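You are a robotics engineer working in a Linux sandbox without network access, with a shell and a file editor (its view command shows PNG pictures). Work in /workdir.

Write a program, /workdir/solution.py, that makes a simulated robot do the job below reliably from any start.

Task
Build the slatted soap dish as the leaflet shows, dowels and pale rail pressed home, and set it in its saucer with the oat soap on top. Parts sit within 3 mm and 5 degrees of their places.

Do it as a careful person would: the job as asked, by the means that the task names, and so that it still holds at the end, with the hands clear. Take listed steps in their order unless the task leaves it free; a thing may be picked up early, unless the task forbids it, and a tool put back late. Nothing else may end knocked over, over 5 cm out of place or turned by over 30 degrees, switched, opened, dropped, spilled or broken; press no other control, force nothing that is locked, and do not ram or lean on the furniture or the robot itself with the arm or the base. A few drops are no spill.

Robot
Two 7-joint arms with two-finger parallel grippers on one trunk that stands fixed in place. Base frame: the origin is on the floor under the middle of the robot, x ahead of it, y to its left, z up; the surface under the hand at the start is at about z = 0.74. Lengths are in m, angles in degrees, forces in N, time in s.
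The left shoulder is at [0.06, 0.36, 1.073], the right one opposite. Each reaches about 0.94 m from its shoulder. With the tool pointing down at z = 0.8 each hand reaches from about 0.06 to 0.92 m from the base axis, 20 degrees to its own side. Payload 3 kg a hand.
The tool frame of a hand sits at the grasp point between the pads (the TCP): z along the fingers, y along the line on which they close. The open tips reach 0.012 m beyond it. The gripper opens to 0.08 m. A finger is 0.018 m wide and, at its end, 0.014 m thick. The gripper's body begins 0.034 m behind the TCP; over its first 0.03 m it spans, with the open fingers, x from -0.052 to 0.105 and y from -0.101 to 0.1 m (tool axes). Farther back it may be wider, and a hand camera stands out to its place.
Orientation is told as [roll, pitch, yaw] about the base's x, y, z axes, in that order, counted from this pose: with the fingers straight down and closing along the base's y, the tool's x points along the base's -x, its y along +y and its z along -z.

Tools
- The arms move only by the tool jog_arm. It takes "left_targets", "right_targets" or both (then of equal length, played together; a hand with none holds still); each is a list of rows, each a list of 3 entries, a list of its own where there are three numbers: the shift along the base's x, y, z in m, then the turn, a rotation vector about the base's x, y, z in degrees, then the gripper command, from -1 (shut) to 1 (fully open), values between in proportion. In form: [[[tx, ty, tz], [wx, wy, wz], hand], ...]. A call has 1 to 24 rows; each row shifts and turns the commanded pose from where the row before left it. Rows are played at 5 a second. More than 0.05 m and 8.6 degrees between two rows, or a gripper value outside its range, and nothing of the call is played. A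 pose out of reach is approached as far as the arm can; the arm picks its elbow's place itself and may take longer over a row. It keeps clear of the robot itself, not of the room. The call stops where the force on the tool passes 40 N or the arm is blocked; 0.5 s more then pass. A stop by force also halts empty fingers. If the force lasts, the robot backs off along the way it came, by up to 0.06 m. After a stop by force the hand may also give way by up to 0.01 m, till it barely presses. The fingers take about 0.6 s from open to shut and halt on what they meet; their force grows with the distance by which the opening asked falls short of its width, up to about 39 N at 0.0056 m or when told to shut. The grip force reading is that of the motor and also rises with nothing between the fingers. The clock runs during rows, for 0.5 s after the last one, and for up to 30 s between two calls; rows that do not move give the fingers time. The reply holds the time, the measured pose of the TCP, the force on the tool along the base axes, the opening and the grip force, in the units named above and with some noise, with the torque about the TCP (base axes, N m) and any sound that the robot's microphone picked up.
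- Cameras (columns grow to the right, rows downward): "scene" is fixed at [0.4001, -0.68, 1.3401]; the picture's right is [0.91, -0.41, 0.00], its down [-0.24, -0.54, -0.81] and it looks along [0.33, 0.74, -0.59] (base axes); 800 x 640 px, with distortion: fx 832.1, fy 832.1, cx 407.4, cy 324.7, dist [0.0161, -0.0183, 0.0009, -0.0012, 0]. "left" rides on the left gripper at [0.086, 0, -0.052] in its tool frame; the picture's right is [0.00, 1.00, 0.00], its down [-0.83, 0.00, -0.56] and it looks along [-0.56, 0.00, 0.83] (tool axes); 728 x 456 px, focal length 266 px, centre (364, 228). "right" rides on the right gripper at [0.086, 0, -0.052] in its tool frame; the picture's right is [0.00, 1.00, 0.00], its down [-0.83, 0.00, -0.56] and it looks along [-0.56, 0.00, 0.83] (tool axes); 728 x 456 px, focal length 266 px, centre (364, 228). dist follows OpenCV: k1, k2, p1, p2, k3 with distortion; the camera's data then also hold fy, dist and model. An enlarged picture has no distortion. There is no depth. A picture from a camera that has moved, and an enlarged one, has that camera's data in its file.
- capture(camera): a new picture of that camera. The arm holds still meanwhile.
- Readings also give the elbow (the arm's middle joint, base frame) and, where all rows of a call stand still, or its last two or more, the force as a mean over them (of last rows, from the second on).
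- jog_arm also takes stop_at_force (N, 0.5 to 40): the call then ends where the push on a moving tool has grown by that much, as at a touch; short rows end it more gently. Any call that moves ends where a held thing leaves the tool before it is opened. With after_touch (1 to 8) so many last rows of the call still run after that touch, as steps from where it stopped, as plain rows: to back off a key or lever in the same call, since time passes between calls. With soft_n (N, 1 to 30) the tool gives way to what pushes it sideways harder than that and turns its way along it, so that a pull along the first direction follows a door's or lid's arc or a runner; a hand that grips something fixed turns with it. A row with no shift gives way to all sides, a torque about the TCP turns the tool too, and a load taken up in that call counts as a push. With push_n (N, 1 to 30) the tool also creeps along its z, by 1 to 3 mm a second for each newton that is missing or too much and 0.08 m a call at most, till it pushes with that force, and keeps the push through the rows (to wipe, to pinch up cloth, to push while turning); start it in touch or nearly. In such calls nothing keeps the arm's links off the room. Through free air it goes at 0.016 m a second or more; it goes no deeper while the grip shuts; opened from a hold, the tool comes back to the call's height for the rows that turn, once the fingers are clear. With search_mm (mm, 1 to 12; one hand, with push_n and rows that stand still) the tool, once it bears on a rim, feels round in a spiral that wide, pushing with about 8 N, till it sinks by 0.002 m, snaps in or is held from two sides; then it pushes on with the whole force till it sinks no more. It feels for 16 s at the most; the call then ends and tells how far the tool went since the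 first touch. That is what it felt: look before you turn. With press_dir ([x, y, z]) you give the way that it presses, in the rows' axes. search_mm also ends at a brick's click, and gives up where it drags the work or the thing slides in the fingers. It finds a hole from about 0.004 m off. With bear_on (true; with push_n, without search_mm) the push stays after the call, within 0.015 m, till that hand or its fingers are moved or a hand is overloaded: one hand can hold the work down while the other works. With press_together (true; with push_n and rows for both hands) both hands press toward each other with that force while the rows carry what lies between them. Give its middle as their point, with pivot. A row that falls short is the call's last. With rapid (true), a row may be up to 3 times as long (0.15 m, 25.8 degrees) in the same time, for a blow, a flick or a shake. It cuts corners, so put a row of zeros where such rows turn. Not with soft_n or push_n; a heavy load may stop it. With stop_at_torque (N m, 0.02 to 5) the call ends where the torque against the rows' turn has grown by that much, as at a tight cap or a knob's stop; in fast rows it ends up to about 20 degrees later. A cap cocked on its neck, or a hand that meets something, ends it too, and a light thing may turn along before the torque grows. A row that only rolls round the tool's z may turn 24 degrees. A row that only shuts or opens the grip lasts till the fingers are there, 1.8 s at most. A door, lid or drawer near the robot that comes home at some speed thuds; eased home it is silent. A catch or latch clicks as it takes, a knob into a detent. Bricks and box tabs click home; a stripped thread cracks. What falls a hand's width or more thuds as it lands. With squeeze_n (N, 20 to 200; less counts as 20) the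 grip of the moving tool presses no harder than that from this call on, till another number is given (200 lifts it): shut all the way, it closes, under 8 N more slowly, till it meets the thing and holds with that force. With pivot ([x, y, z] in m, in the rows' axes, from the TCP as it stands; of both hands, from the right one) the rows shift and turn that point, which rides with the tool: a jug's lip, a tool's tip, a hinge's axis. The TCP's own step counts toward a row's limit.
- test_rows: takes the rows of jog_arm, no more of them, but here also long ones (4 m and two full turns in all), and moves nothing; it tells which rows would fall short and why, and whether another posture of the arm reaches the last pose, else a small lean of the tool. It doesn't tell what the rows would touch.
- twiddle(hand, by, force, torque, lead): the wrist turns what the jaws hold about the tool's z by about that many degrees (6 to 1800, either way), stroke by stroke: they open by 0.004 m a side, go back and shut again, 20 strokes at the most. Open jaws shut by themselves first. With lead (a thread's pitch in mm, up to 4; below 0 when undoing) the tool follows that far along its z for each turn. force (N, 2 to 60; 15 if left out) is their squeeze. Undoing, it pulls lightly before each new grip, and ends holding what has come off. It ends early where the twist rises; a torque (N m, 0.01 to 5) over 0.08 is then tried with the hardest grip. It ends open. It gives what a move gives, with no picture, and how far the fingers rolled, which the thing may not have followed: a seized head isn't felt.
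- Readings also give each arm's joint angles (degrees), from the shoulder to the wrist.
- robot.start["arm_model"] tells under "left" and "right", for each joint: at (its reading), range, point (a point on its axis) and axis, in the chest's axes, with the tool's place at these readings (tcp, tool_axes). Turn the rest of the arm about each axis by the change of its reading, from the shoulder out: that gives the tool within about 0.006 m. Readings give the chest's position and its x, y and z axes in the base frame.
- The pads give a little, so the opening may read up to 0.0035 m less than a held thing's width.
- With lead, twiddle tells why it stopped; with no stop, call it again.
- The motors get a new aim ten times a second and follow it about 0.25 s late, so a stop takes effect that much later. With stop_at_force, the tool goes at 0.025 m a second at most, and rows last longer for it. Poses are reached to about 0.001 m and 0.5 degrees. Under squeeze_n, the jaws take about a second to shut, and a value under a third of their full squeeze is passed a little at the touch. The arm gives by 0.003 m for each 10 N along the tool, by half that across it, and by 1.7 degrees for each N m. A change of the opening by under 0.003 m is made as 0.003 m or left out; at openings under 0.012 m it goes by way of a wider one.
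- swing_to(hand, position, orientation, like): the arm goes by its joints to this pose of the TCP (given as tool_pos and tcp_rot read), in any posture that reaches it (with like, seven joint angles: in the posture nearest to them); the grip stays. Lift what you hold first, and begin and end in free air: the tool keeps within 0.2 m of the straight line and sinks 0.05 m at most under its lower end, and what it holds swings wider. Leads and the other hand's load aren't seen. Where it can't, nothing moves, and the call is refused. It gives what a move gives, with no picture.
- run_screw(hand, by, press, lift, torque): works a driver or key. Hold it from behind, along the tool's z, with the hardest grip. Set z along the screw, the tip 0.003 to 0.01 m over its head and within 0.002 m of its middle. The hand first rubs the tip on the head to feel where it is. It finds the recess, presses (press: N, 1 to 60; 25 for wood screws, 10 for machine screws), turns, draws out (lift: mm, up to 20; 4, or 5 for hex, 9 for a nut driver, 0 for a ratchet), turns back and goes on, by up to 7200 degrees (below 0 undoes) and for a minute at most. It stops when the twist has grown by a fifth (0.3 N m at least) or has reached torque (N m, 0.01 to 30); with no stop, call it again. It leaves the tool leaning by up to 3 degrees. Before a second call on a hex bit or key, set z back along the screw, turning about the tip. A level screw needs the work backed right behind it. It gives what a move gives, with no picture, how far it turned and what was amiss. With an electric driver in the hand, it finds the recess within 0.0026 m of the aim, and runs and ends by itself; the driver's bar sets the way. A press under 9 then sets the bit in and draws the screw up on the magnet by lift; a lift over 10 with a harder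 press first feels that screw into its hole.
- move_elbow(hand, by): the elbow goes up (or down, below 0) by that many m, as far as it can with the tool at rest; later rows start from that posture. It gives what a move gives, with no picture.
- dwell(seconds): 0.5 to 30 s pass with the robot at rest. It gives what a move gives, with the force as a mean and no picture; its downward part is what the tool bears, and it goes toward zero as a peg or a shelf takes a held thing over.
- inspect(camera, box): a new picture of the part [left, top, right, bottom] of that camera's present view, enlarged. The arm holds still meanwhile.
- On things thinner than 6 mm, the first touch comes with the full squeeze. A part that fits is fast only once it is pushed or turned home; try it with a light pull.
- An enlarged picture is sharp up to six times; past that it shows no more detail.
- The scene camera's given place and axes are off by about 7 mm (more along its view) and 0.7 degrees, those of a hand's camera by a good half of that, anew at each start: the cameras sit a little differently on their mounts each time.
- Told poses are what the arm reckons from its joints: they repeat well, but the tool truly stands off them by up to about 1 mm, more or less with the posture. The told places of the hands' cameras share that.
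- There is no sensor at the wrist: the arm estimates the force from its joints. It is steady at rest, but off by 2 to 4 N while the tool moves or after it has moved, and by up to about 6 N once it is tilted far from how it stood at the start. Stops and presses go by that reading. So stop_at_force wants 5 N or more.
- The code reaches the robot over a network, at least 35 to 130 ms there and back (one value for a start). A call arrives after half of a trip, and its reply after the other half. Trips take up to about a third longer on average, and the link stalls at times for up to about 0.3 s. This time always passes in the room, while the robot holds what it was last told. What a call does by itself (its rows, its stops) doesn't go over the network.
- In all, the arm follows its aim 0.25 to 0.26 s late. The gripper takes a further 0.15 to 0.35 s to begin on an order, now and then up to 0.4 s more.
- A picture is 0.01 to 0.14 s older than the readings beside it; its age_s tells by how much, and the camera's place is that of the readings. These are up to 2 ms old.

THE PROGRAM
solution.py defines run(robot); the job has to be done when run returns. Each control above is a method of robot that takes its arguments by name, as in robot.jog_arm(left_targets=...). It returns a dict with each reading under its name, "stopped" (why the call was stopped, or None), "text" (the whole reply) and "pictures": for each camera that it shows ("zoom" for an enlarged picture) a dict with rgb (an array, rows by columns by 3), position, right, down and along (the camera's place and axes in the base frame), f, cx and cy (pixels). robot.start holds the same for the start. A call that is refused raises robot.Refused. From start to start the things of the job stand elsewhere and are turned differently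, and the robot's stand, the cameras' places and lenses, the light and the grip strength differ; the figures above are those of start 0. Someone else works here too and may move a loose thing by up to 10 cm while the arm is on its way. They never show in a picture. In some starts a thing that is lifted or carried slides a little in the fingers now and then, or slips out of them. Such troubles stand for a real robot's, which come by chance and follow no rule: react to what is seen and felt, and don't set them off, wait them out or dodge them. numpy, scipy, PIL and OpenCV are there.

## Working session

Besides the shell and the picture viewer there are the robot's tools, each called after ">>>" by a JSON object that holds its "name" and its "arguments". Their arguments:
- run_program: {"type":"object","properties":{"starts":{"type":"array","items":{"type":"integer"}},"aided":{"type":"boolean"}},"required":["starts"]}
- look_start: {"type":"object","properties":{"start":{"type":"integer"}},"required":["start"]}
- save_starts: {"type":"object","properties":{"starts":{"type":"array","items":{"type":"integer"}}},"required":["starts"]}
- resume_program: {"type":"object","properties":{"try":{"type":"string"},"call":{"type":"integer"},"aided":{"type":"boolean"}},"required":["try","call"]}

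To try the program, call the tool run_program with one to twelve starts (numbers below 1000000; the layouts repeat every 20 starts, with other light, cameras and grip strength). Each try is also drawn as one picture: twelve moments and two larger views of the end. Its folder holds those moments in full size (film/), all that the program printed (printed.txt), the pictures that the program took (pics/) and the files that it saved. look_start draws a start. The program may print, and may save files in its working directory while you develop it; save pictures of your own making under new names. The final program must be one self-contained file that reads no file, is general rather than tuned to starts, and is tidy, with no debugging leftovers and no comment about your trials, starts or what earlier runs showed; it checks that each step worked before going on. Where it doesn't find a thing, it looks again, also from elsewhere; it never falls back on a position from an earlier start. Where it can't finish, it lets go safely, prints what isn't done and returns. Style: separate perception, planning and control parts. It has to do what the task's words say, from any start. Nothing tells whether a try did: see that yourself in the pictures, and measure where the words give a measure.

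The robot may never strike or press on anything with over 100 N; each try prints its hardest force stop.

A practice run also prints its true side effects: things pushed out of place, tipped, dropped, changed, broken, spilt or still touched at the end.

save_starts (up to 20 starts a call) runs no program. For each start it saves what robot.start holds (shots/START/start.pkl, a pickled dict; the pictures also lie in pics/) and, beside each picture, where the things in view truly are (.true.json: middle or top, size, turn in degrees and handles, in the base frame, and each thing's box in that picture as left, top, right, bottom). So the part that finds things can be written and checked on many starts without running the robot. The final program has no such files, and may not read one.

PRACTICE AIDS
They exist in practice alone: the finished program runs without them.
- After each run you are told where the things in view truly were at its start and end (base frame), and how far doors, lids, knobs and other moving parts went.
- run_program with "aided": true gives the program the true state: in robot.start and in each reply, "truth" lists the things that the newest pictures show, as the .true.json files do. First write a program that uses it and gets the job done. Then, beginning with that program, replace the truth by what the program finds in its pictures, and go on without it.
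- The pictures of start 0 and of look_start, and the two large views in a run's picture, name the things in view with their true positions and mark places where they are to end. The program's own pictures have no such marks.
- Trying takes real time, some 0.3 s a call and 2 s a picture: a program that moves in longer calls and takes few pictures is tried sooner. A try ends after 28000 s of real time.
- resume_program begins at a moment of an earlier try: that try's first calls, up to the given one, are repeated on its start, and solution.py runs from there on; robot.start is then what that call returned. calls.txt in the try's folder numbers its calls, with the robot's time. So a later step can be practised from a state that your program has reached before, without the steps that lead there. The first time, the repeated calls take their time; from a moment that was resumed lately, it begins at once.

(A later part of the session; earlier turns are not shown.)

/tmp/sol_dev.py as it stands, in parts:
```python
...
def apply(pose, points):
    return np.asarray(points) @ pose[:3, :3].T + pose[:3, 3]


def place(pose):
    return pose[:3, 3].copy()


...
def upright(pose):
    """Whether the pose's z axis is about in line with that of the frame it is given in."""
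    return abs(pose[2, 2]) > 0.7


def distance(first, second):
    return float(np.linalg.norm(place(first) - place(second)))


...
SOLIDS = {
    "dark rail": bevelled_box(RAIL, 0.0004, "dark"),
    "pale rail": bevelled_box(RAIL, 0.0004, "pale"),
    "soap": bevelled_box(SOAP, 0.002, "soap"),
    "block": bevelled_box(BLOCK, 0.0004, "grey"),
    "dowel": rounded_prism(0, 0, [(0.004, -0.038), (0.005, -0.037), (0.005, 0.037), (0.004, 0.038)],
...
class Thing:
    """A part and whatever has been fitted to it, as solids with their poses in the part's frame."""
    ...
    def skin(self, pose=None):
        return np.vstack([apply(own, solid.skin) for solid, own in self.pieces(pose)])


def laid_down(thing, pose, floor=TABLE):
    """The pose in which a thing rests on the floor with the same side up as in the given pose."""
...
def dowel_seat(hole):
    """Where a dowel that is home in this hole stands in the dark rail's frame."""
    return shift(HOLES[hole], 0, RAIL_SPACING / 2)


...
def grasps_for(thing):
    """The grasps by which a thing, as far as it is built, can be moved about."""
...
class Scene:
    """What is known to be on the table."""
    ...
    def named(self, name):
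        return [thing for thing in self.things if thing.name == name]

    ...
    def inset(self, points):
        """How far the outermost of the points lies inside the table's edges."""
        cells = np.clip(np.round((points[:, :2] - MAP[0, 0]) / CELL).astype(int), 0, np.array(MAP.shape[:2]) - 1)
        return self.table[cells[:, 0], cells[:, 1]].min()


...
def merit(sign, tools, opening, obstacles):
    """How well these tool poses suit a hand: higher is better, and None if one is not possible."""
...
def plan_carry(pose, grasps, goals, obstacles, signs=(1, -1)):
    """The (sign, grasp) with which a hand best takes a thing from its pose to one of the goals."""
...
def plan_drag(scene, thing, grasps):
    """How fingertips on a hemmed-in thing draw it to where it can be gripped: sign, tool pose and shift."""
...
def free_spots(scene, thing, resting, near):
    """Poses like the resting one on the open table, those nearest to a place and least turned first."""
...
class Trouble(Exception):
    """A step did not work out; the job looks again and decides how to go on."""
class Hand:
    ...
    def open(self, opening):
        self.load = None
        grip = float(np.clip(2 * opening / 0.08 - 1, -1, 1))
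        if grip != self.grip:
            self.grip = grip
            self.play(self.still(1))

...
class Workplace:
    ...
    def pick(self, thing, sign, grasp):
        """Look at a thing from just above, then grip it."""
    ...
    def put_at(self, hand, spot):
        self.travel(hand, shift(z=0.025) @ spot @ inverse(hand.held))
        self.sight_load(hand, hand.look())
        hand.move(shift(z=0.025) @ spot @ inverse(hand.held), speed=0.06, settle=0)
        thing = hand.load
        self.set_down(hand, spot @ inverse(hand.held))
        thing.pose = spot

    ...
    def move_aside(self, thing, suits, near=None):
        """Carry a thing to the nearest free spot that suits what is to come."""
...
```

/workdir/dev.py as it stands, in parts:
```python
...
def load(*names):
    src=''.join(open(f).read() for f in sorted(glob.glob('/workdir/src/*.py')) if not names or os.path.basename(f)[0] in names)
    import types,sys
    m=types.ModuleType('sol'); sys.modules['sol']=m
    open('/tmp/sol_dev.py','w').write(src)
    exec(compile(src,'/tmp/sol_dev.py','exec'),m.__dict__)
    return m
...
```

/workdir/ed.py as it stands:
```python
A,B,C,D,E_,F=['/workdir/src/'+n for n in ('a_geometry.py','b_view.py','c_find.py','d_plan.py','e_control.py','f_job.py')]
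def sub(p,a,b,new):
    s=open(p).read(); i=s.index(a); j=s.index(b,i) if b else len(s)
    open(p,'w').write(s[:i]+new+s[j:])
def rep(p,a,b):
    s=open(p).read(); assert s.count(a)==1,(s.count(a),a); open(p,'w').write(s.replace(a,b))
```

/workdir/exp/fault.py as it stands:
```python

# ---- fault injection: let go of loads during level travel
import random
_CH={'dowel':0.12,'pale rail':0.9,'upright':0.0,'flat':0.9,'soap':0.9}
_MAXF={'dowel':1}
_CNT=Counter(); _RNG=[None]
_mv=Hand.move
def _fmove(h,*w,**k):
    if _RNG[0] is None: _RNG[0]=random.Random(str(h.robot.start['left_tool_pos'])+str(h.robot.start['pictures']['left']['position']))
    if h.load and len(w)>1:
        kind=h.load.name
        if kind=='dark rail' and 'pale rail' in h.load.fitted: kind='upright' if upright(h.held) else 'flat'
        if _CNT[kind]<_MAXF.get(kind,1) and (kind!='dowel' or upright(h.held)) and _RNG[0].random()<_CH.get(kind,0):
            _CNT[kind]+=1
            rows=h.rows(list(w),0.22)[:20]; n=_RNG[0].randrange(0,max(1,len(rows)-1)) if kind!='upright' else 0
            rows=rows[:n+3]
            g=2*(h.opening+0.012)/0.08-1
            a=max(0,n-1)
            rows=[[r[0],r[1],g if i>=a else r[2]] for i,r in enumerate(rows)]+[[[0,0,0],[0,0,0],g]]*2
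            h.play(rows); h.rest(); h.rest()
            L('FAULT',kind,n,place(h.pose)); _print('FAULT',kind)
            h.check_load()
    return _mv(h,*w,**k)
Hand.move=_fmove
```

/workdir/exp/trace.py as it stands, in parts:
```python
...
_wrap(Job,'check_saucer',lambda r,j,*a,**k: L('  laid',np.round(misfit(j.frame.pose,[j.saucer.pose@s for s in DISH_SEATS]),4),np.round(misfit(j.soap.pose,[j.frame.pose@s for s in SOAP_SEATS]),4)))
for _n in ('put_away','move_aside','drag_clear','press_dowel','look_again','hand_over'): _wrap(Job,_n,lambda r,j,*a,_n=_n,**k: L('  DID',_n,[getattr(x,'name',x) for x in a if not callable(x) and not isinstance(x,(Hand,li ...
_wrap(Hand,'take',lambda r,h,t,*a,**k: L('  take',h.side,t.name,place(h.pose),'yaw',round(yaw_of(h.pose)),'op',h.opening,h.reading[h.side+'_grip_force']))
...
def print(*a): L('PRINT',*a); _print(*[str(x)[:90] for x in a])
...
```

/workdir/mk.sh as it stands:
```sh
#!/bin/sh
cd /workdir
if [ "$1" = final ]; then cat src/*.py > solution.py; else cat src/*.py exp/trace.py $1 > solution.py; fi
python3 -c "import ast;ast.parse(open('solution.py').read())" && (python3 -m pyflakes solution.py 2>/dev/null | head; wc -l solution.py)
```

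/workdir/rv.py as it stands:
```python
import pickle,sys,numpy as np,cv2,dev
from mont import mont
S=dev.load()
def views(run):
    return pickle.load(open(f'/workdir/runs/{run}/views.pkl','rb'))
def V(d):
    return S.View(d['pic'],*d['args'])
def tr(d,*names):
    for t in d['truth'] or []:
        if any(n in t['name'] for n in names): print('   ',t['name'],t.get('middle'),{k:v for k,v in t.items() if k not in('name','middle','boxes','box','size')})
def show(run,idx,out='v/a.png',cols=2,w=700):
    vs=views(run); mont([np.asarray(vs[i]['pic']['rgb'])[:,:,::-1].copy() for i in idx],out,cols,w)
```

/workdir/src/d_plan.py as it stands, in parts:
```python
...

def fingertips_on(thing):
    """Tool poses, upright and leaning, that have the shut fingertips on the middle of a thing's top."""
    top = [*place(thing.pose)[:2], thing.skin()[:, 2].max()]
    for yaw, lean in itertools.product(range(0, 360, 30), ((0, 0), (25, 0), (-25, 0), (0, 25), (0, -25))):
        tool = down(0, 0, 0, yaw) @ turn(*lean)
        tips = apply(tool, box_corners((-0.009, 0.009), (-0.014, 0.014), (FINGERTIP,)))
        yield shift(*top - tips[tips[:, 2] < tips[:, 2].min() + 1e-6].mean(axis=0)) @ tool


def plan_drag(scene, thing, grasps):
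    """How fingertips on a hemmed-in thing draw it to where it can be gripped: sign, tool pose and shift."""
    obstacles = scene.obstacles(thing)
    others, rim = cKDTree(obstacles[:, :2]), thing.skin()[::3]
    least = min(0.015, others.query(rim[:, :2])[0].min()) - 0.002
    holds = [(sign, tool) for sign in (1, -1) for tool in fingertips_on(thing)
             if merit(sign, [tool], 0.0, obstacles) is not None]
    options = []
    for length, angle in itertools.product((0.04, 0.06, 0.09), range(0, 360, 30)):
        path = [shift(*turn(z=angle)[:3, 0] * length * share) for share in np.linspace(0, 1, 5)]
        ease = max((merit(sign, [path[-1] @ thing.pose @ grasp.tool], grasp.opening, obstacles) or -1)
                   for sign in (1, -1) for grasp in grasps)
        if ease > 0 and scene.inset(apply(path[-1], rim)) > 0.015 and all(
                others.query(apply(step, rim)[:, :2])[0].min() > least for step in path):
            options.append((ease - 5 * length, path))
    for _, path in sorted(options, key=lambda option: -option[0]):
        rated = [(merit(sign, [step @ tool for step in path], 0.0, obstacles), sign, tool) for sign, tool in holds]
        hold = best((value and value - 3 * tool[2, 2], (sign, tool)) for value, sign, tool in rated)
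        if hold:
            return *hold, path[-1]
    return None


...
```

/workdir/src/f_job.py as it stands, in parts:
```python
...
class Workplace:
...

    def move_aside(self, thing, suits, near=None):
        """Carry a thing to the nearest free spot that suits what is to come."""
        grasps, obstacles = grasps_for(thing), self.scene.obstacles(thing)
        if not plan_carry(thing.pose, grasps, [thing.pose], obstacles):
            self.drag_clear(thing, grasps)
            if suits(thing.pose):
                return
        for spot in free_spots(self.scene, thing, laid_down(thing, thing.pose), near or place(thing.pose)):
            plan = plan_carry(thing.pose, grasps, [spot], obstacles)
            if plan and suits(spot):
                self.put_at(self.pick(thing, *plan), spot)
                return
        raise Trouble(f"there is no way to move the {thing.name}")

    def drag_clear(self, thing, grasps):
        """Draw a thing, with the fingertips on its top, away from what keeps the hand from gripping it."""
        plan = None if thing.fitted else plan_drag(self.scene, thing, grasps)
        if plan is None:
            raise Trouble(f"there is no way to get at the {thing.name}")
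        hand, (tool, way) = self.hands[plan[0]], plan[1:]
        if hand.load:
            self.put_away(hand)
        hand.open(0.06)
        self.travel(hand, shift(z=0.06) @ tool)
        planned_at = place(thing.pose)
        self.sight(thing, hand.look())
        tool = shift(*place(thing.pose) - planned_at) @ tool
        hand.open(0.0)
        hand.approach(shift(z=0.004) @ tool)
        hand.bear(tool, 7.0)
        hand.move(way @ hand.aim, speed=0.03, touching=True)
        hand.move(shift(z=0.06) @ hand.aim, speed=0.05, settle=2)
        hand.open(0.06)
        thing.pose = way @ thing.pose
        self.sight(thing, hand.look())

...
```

View /workdir/v/a.png

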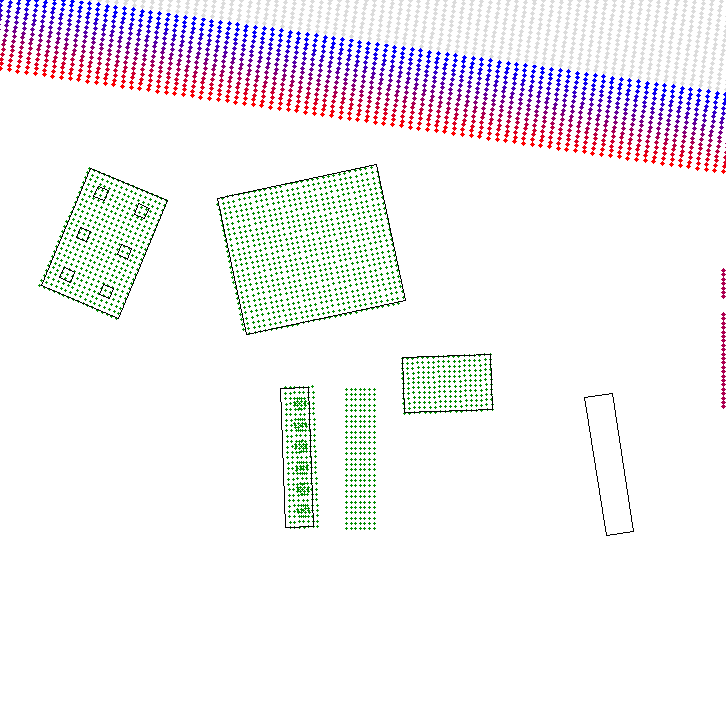

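```bash
cd /workdir && python3 - <<'E'
from ed import *
rep(D,'itertools.product((0.04, 0.06, 0.09), range(0, 360, 30))','itertools.product((0.04, 0.06, 0.09, 0.12), range(0, 360, 15))')
rep(D,'''        ease = max((merit(sign, [path[-1] @ thing.pose @ grasp.tool], grasp.opening, obstacles) or -1)
                   for sign in (1, -1) for grasp in grasps)
        if ease > 0 and scene.inset(apply(path[-1], rim)) > 0.015 and all(
                others.query(apply(step, rim)[:, :2])[0].min() > least for step in path):
            options.append((ease - 5 * length, path))
''','''        if scene.inset(apply(path[-1], rim)) > 0.015 and all(
                others.query(apply(step, rim)[:, :2])[0].min() > least for step in path):
            ease = max((merit(sign, [path[-1] @ thing.pose @ grasp.tool], grasp.opening, obstacles) or -1)
                       for sign in (1, -1) for grasp in grasps)
            options += [(ease - 5 * length, path)] * (ease > 0)
''')
rep(D,'''def fingertips_on(thing):''','''def can_grip(thing, obstacles):
    return plan_carry(thing.pose, grasps_for(thing), [thing.pose], obstacles) is not None


def fingertips_on(thing):''')
rep(D,'def plan_drag(scene, thing, grasps):','def plan_drag(scene, thing):')
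rep(D,'''                       for sign in (1, -1) for grasp in grasps)
            options''','''                       for sign in (1, -1) for grasp in grasps_for(thing))
            options''')
sub(F,'    def move_aside(self','''        if plan is None:
            raise Trouble(f"there is no way to get at''','''    def move_aside(self, thing, suits, near=None):
        """Carry a thing to the nearest free spot that suits what is to come."""
        if not can_grip(thing, self.scene.obstacles(thing)):
            self.make_room(thing)
            if suits(thing.pose):
                return
        obstacles = self.scene.obstacles(thing)
        for spot in free_spots(self.scene, thing, laid_down(thing, thing.pose), near or place(thing.pose)):
            plan = plan_carry(thing.pose, grasps_for(thing), [spot], obstacles)
            if plan and suits(spot):
                self.put_at(self.pick(thing, *plan), spot)
                return
        raise Trouble(f"there is no way to move the {thing.name}")

    def make_room(self, thing):
        """Free a hemmed-in thing: carry off the loose part that is in the hand's way, or else drag the thing."""
        for other in (self.soap, self.pale, self.frame):
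            loose = other is not thing and other in self.scene.things and upright(other.pose)
            rest = self.scene.obstacles(thing, other)
            if loose and can_grip(thing, rest) and can_grip(other, self.scene.obstacles(other)):
                self.move_aside(other, lambda pose: distance(pose, thing.pose) > 0.13
                                and can_grip(thing, np.vstack([rest, other.skin(pose)])))
                return
        self.drag_clear(thing)

    def drag_clear(self, thing):
        """Draw a thing, with the fingertips on its top, away from what keeps the hand from gripping it."""
        plan = None if thing.fitted else plan_drag(self.scene, thing)
''')
E
sed -i "s/'put_away','move_aside','drag_clear'/'put_away','move_aside','make_room','drag_clear'/" exp/trace.py
cat > t.py <<'E'
from off import *
import time
tb,fx,th=pickle.load(open('/tmp/s4.pkl','rb'))
sc=S.Scene(tb,[S.Thing(*t) for t in th],fx)
fr=sc.named('dark rail')[0]; pale=sc.named('pale rail')[0]
for h in range(6): fr.fitted[h]=(S.SOLIDS['dowel'],S.dowel_seat(h))
t=time.time(); p=S.plan_drag(sc,pale); print(p and (p[0],S.place(p[2])),time.time()-t)
print(S.can_grip(pale,sc.obstacles(pale,fr)),S.can_grip(fr,sc.obstacles(fr)))
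E
python3 t.py; sed -i "s/^_CH=.*/_CH={'dowel':0.0,'pale rail':0.9,'upright':0.0,'flat':0.9,'soap':0.9}/" exp/fault.py; ./mk.sh exp/fault.py
```

```text
None 0.26666808128356934
True True
1806 solution.py
```

>>> {"name": "run_program", "arguments": {"starts": [8,4,0,9,3,13], "aided": true}}

```text
start 8: the program ran to its end; ended at 426 s after 265 calls; force stops 0; side effects: none; picture: runs/025_start8/film.png
truly, at the start (base frame, m): drip saucer middle [0.572, 0.009, 0.746], turned -81.0 degrees; dark rail middle [0.428, -0.285, 0.747], turned 126.0 degrees; oat soap middle [0.627, -0.218, 0.753], turned -68.0 degrees; slat dowel middle [0.5, 0.24, 0.783], turned 92.0 degrees; slat dowel middle [0.502, 0.2, 0.783], turned 92.0 degrees; slat dowel middle [0.54, 0.241, 0.783], turned 92.0 degrees; slat dowel middle [0.542, 0.201, 0.783], turned 92.0 degrees; slat dowel middle [0.58, 0.243, 0.783], turned 92.0 degrees; slat dowel middle [0.582, 0.203, 0.783], turned 92.0 degrees; pale rail middle [0.457, 0.077, 0.747], turned -83.0 degrees; honey lip balm middle [0.555, -0.382, 0.776], turned -100.0 degrees; honey lip balm middle [0.505, -0.382, 0.776], turned -25.0 degrees; dowel block middle [0.541, 0.221, 0.752], turned -88.0 degrees; rose lip balm middle [0.555, -0.428, 0.776], turned -50.0 degrees; leaflet middle [0.802, -0.034, 0.873], turned -89.0 degrees; mint lip balm middle [0.505, -0.428, 0.776], turned -150.0 degrees
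truly, at the end (base frame, m): drip saucer middle [0.572, 0.009, 0.746], turned -81.0 degrees; dark rail middle [0.463, -0.063, 0.747], turned 126.0 degrees; oat soap middle [0.627, -0.218, 0.753], turned -68.0 degrees; slat dowel middle [0.457, -0.055, 0.784], turned 70.0 degrees; slat dowel middle [0.491, -0.102, 0.784], turned 85.0 degrees; slat dowel middle [0.445, -0.039, 0.784], turned 69.0 degrees; slat dowel middle [0.48, -0.087, 0.784], turned 83.0 degrees; slat dowel middle [0.434, -0.024, 0.784], turned 70.0 degrees; slat dowel middle [0.468, -0.071, 0.784], turned 85.0 degrees; pale rail middle [0.477, 0.022, 0.747], turned -69.0 degrees; honey lip balm middle [0.555, -0.382, 0.776], turned -100.0 degrees; honey lip balm middle [0.505, -0.382, 0.776], turned -25.0 degrees; rose lip balm middle [0.555, -0.428, 0.776], turned -50.0 degrees; mint lip balm middle [0.505, -0.428, 0.776], turned -150.0 degrees; rose lip balm middle [0.455, -0.382, 0.776], turned -125.0 degrees; pouring block middle [0.505, -0.405, 0.75], turned -90.0 degrees
FAULT pale rail
fit the pale rail: the pale rail slipped out of the left hand
ile "solution.py", line 1362, in drag_clear
    plan = None if thing.fitted else plan_drag(self.scene, thing)
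                                     ~~~~~~~~~^^^^^^^^^^^^^^^^^^^
  File "solution.py", line 825, in plan_drag
    options += [(ease - 5 * length, path)] * (ease > 0)
               ~~~~~~~~~~~~~~~~~~~~~~~~~~~~^~~~~~~~~~~~
TypeError: can't multiply sequence by non-int of type 'numpy.bool'

start 4: the program ran to its end; ended at 787 s after 471 calls; force stops 0; side effects: none; picture: runs/025_start4/film.png
truly, at the start (base frame, m): drip saucer middle [0.683, -0.033, 0.746], turned -78.0 degrees; dark rail middle [0.494, -0.02, 0.747], turned 2.0 degrees; oat soap middle [0.561, -0.157, 0.753], turned 92.0 degrees; slat dowel middle [0.66, 0.189, 0.783], turned 67.0 degrees; slat dowel middle [0.645, 0.153, 0.783], turned 67.0 degrees; slat dowel middle [0.697, 0.174, 0.783], turned 67.0 degrees; slat dowel middle [0.681, 0.137, 0.783], turned 67.0 degrees; slat dowel middle [0.734, 0.158, 0.783], turned 67.0 degrees; slat dowel middle [0.718, 0.121, 0.783], turned 67.0 degrees; pale rail middle [0.488, -0.304, 0.747], turned 9.0 degrees; dowel block middle [0.689, 0.155, 0.752], turned -113.0 degrees; honey lip balm middle [0.605, -0.432, 0.776], turned -25.0 degrees; rose lip balm middle [0.555, -0.432, 0.776], turned -125.0 degrees; honey lip balm middle [0.655, -0.432, 0.776], turned -100.0 degrees; mint lip balm middle [0.605, -0.478, 0.776], turned -150.0 degrees; mint lip balm middle [0.555, -0.478, 0.776], turned -75.0 degrees
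truly, at the end (base frame, m): drip saucer middle [0.683, -0.032, 0.746], turned -78.0 degrees; dark rail middle [0.719, -0.025, 0.757], turned 102.0 degrees; oat soap middle [0.683, -0.032, 0.775], turned 102.0 degrees; slat dowel middle [0.686, -0.042, 0.757], turned 101.0 degrees; slat dowel middle [0.673, 0.015, 0.757], turned 101.0 degrees; slat dowel middle [0.69, -0.061, 0.757], turned 101.0 degrees; slat dowel middle [0.677, -0.004, 0.757], turned 101.0 degrees; slat dowel middle [0.694, -0.08, 0.757], turned 102.0 degrees; slat dowel middle [0.681, -0.023, 0.757], turned 102.0 degrees; pale rail middle [0.648, -0.04, 0.757], turned 102.0 degrees; mint lip balm middle [0.555, -0.478, 0.776], turned -75.0 degrees; rose lip balm middle [0.555, -0.432, 0.776], turned -125.0 degrees; mint lip balm middle [0.605, -0.478, 0.776], turned -150.0 degrees; honey lip balm middle [0.605, -0.432, 0.776], turned -25.0 degrees; pouring block middle [0.605, -0.455, 0.75], turned -90.0 degrees; rose lip balm middle [0.655, -0.478, 0.776], turned -50.0 degrees
FAULT pale rail
fit the pale rail: the pale rail slipped out of the right hand
FAULT flat
lay the dish in the saucer: the dark rail slipped out of the right hand
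lay the dish in the saucer: the dark rail slipped out of the right hand
FAULT soap
lay the soap on the dish: the soap slipped out of the right hand
The dish is built and lies in its saucer with the soap.

start 0: the program ran to its end; ended at 749 s after 444 calls; force stops 1, the hardest at 40 N; side effects: none; picture: runs/025_start0/film.png
truly, at the start (base frame, m): drip saucer middle [0.709, -0.082, 0.746], turned -97.0 degrees; dark rail middle [0.507, -0.008, 0.747], turned 131.0 degrees; oat soap middle [0.706, -0.255, 0.753], turned 127.0 degrees; slat dowel middle [0.605, 0.112, 0.783], turned 103.0 degrees; slat dowel middle [0.613, 0.073, 0.783], turned 103.0 degrees; slat dowel middle [0.644, 0.121, 0.783], turned 103.0 degrees; slat dowel middle [0.652, 0.082, 0.783], turned 103.0 degrees; slat dowel middle [0.683, 0.13, 0.783], turned 103.0 degrees; slat dowel middle [0.692, 0.091, 0.783], turned 103.0 degrees; pale rail middle [0.571, -0.235, 0.747], turned 12.0 degrees; dowel block middle [0.648, 0.102, 0.752], turned -77.0 degrees; rose lip balm middle [0.555, -0.482, 0.776], turned -125.0 degrees; honey lip balm middle [0.605, -0.482, 0.776], turned -25.0 degrees; mint lip balm middle [0.555, -0.528, 0.776], turned -75.0 degrees; honey lip balm middle [0.655, -0.482, 0.776], turned -100.0 degrees; mint lip balm middle [0.605, -0.528, 0.776], turned -150.0 degrees
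truly, at the end (base frame, m): drip saucer middle [0.71, -0.082, 0.746], turned -97.0 degrees; dark rail middle [0.747, -0.086, 0.758], turned -96.0 degrees; oat soap middle [0.712, -0.081, 0.775], turned 85.0 degrees; slat dowel middle [0.714, -0.053, 0.757], turned -95.0 degrees; slat dowel middle [0.716, -0.034, 0.757], turned -95.0 degrees; slat dowel middle [0.71, -0.092, 0.757], turned -95.0 degrees; slat dowel middle [0.712, -0.072, 0.757], turned -95.0 degrees; slat dowel middle [0.706, -0.131, 0.757], turned -95.0 degrees; slat dowel middle [0.708, -0.111, 0.757], turned -96.0 degrees; pale rail middle [0.674, -0.078, 0.758], turned -96.0 degrees; rose lip balm middle [0.555, -0.482, 0.776], turned -125.0 degrees; mint lip balm middle [0.555, -0.528, 0.776], turned -75.0 degrees; honey lip balm middle [0.605, -0.482, 0.776], turned -25.0 degrees; mint lip balm middle [0.605, -0.528, 0.776], turned -150.0 degrees; pouring block middle [0.605, -0.505, 0.75], turned -90.0 degrees; honey lip balm middle [0.655, -0.482, 0.776], turned -100.0 degrees
FAULT flat
lay the dish in the saucer: the dark rail slipped out of the right hand
FAULT soap
lay the soap on the dish: the soap slipped out of the right hand
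The dish is built and lies in its saucer with the soap.

start 9: the program ran to its end; ended at 788 s after 450 calls; force stops 0; side effects: none; picture: runs/025_start9/film.png
truly, at the start (base frame, m): drip saucer middle [0.567, -0.049, 0.746], turned -97.0 degrees; dark rail middle [0.401, 0.155, 0.747], turned 98.0 degrees; oat soap middle [0.356, -0.097, 0.753], turned 116.0 degrees; slat dowel middle [0.489, 0.249, 0.783], turned 86.0 degrees; slat dowel middle [0.486, 0.209, 0.783], turned 86.0 degrees; slat dowel middle [0.529, 0.246, 0.783], turned 86.0 degrees; slat dowel middle [0.526, 0.206, 0.783], turned 86.0 degrees; slat dowel middle [0.569, 0.244, 0.783], turned 86.0 degrees; slat dowel middle [0.566, 0.204, 0.783], turned 86.0 degrees; pale rail middle [0.527, -0.223, 0.747], turned 108.0 degrees; dowel block middle [0.528, 0.226, 0.752], turned -94.0 degrees; leaflet middle [0.792, -0.032, 0.873], turned -101.0 degrees; honey lip balm middle [0.555, -0.382, 0.776], turned -100.0 degrees; honey lip balm middle [0.505, -0.382, 0.776], turned -25.0 degrees; rose lip balm middle [0.455, -0.382, 0.776], turned -125.0 degrees; rose lip balm middle [0.555, -0.428, 0.776], turned -50.0 degrees
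truly, at the end (base frame, m): drip saucer middle [0.567, -0.049, 0.746], turned -97.0 degrees; dark rail middle [0.604, -0.053, 0.757], turned -97.0 degrees; oat soap middle [0.568, -0.048, 0.775], turned 84.0 degrees; slat dowel middle [0.571, -0.02, 0.757], turned -96.0 degrees; slat dowel middle [0.574, 0.0, 0.757], turned -97.0 degrees; slat dowel middle [0.567, -0.058, 0.757], turned -96.0 degrees; slat dowel middle [0.569, -0.039, 0.757], turned -96.0 degrees; slat dowel middle [0.562, -0.097, 0.757], turned -97.0 degrees; slat dowel middle [0.565, -0.078, 0.757], turned -97.0 degrees; pale rail middle [0.531, -0.045, 0.757], turned -97.0 degrees; mint lip balm middle [0.455, -0.428, 0.776], turned -75.0 degrees; rose lip balm middle [0.455, -0.382, 0.776], turned -125.0 degrees; mint lip balm middle [0.505, -0.428, 0.776], turned -150.0 degrees; honey lip balm middle [0.505, -0.382, 0.776], turned -25.0 degrees; rose lip balm middle [0.555, -0.428, 0.776], turned -50.0 degrees; display stand middle [0.525, -0.59, 0.766], turned -90.0 degrees
fit dowel 2: the dowel slipped out of the left hand
FAULT pale rail
fit the pale rail: the pale rail slipped out of the right hand
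FAULT flat
lay the dish in the saucer: the dark rail slipped out of the right hand
lay the dish in the saucer: the saucer is not where it was
FAULT soap
lay the soap on the dish: the soap slipped out of the right hand
The dish is built and lies in its saucer with the soap.

start 3: the program ran to its end; ended at 620 s after 368 calls; force stops 0; side effects: none; picture: runs/025_start3/film.png
truly, at the start (base frame, m): drip saucer middle [0.676, -0.01, 0.746], turned -92.0 degrees; dark rail middle [0.541, 0.035, 0.747], turned -131.0 degrees; oat soap middle [0.691, -0.275, 0.753], turned -103.0 degrees; slat dowel middle [0.569, 0.242, 0.783], turned 68.0 degrees; slat dowel middle [0.554, 0.205, 0.783], turned 68.0 degrees; slat dowel middle [0.606, 0.227, 0.783], turned 68.0 degrees; slat dowel middle [0.591, 0.19, 0.783], turned 68.0 degrees; slat dowel middle [0.644, 0.212, 0.783], turned 68.0 degrees; slat dowel middle [0.628, 0.175, 0.783], turned 68.0 degrees; pale rail middle [0.558, -0.216, 0.747], turned -14.0 degrees; dowel block middle [0.599, 0.208, 0.752], turned -112.0 degrees; honey lip balm middle [0.605, -0.382, 0.776], turned -25.0 degrees; honey lip balm middle [0.655, -0.382, 0.776], turned -100.0 degrees; rose lip balm middle [0.555, -0.382, 0.776], turned -125.0 degrees; mint lip balm middle [0.605, -0.428, 0.776], turned -150.0 degrees; rose lip balm middle [0.655, -0.428, 0.776], turned -50.0 degrees
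truly, at the end (base frame, m): drip saucer middle [0.677, -0.01, 0.746], turned -92.0 degrees; dark rail middle [0.714, -0.011, 0.758], turned 88.0 degrees; oat soap middle [0.691, -0.275, 0.753], turned -103.0 degrees; slat dowel middle [0.676, -0.059, 0.757], turned -92.0 degrees; slat dowel middle [0.678, 0.0, 0.757], turned -92.0 degrees; slat dowel middle [0.677, -0.02, 0.757], turned -92.0 degrees; slat dowel middle [0.679, 0.039, 0.757], turned -92.0 degrees; slat dowel middle [0.676, -0.039, 0.757], turned -92.0 degrees; slat dowel middle [0.678, 0.019, 0.757], turned -92.0 degrees; pale rail middle [0.641, -0.009, 0.758], turned -92.0 degrees; leaflet middle [0.911, -0.033, 0.873], turned -102.0 degrees; dowel block middle [0.598, 0.208, 0.752], turned -112.0 degrees; honey lip balm middle [0.605, -0.382, 0.776], turned -25.0 degrees; rose lip balm middle [0.555, -0.382, 0.776], turned -125.0 degrees; pouring block middle [0.605, -0.405, 0.75], turned -90.0 degrees
FAULT pale rail
fit the pale rail: the pale rail slipped out of the right hand
FAULT flat
lay the dish in the saucer: the dark rail slipped out of the right hand
lay the dish in the saucer: the dark rail slipped out of the right hand
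ile "solution.py", line 1362, in drag_clear
    plan = None if thing.fitted else plan_drag(self.scene, thing)
                                     ~~~~~~~~~^^^^^^^^^^^^^^^^^^^
  File "solution.py", line 825, in plan_drag
    options += [(ease - 5 * length, path)] * (ease > 0)
               ~~~~~~~~~~~~~~~~~~~~~~~~~~~~^~~~~~~~~~~~
TypeError: can't multiply sequence by non-int of type 'numpy.bool'

start 13: the program ran to its end; ended at 614 s after 331 calls; force stops 0; side effects: none; picture: runs/025_start13/film.png
truly, at the start (base frame, m): drip saucer middle [0.632, -0.092, 0.746], turned -119.0 degrees; dark rail middle [0.476, -0.239, 0.747], turned -9.0 degrees; oat soap middle [0.619, -0.293, 0.753], turned -62.0 degrees; slat dowel middle [0.386, 0.023, 0.783], turned 118.0 degrees; slat dowel middle [0.405, -0.013, 0.783], turned 118.0 degrees; slat dowel middle [0.422, 0.041, 0.783], turned 118.0 degrees; slat dowel middle [0.44, 0.006, 0.783], turned 118.0 degrees; slat dowel middle [0.457, 0.06, 0.783], turned 118.0 degrees; slat dowel middle [0.476, 0.025, 0.783], turned 118.0 degrees; pale rail middle [0.445, -0.355, 0.747], turned 36.0 degrees; rose lip balm middle [0.505, -0.482, 0.776], turned -125.0 degrees; honey lip balm middle [0.555, -0.482, 0.776], turned -25.0 degrees; mint lip balm middle [0.505, -0.528, 0.776], turned -75.0 degrees; honey lip balm middle [0.605, -0.482, 0.776], turned -100.0 degrees; leaflet middle [0.861, -0.071, 0.873], turned -97.0 degrees; mint lip balm middle [0.555, -0.528, 0.776], turned -150.0 degrees
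truly, at the end (base frame, m): drip saucer middle [0.632, -0.092, 0.746], turned -119.0 degrees; dark rail middle [0.475, -0.234, 0.747], turned -9.0 degrees; oat soap middle [0.619, -0.293, 0.753], turned -62.0 degrees; slat dowel middle [0.466, -0.233, 0.784], turned 78.0 degrees; slat dowel middle [0.523, -0.242, 0.784], turned 33.0 degrees; slat dowel middle [0.446, -0.23, 0.784], turned 78.0 degrees; slat dowel middle [0.504, -0.239, 0.784], turned 34.0 degrees; slat dowel middle [0.427, -0.227, 0.784], turned 92.0 degrees; slat dowel middle [0.485, -0.236, 0.784], turned 33.0 degrees; pale rail middle [0.487, -0.284, 0.752], turned 10.0 degrees; rose lip balm middle [0.505, -0.482, 0.776], turned -125.0 degrees; mint lip balm middle [0.505, -0.528, 0.776], turned -75.0 degrees; honey lip balm middle [0.555, -0.482, 0.776], turned -25.0 degrees; mint lip balm middle [0.555, -0.528, 0.776], turned -150.0 degrees; pouring block middle [0.555, -0.505, 0.75], turned -90.0 degrees; honey lip balm middle [0.605, -0.482, 0.776], turned -100.0 degrees
FAULT pale rail
fit the pale rail: the pale rail slipped out of the right hand
fit the pale rail: the pale rail is not to be seen
fit the pale rail: there is no way to get at the pale rail
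fit the pale rail: the pale rail is not to be seen
fit the pale rail: there is no way to get at the pale rail
fit the pale rail: the pale rail is not to be seen
fit the pale rail: there is no way to get at the pale rail
fit the pale rail: the pale rail is not to be seen
Not done from this step on: fit the pale rail.
```

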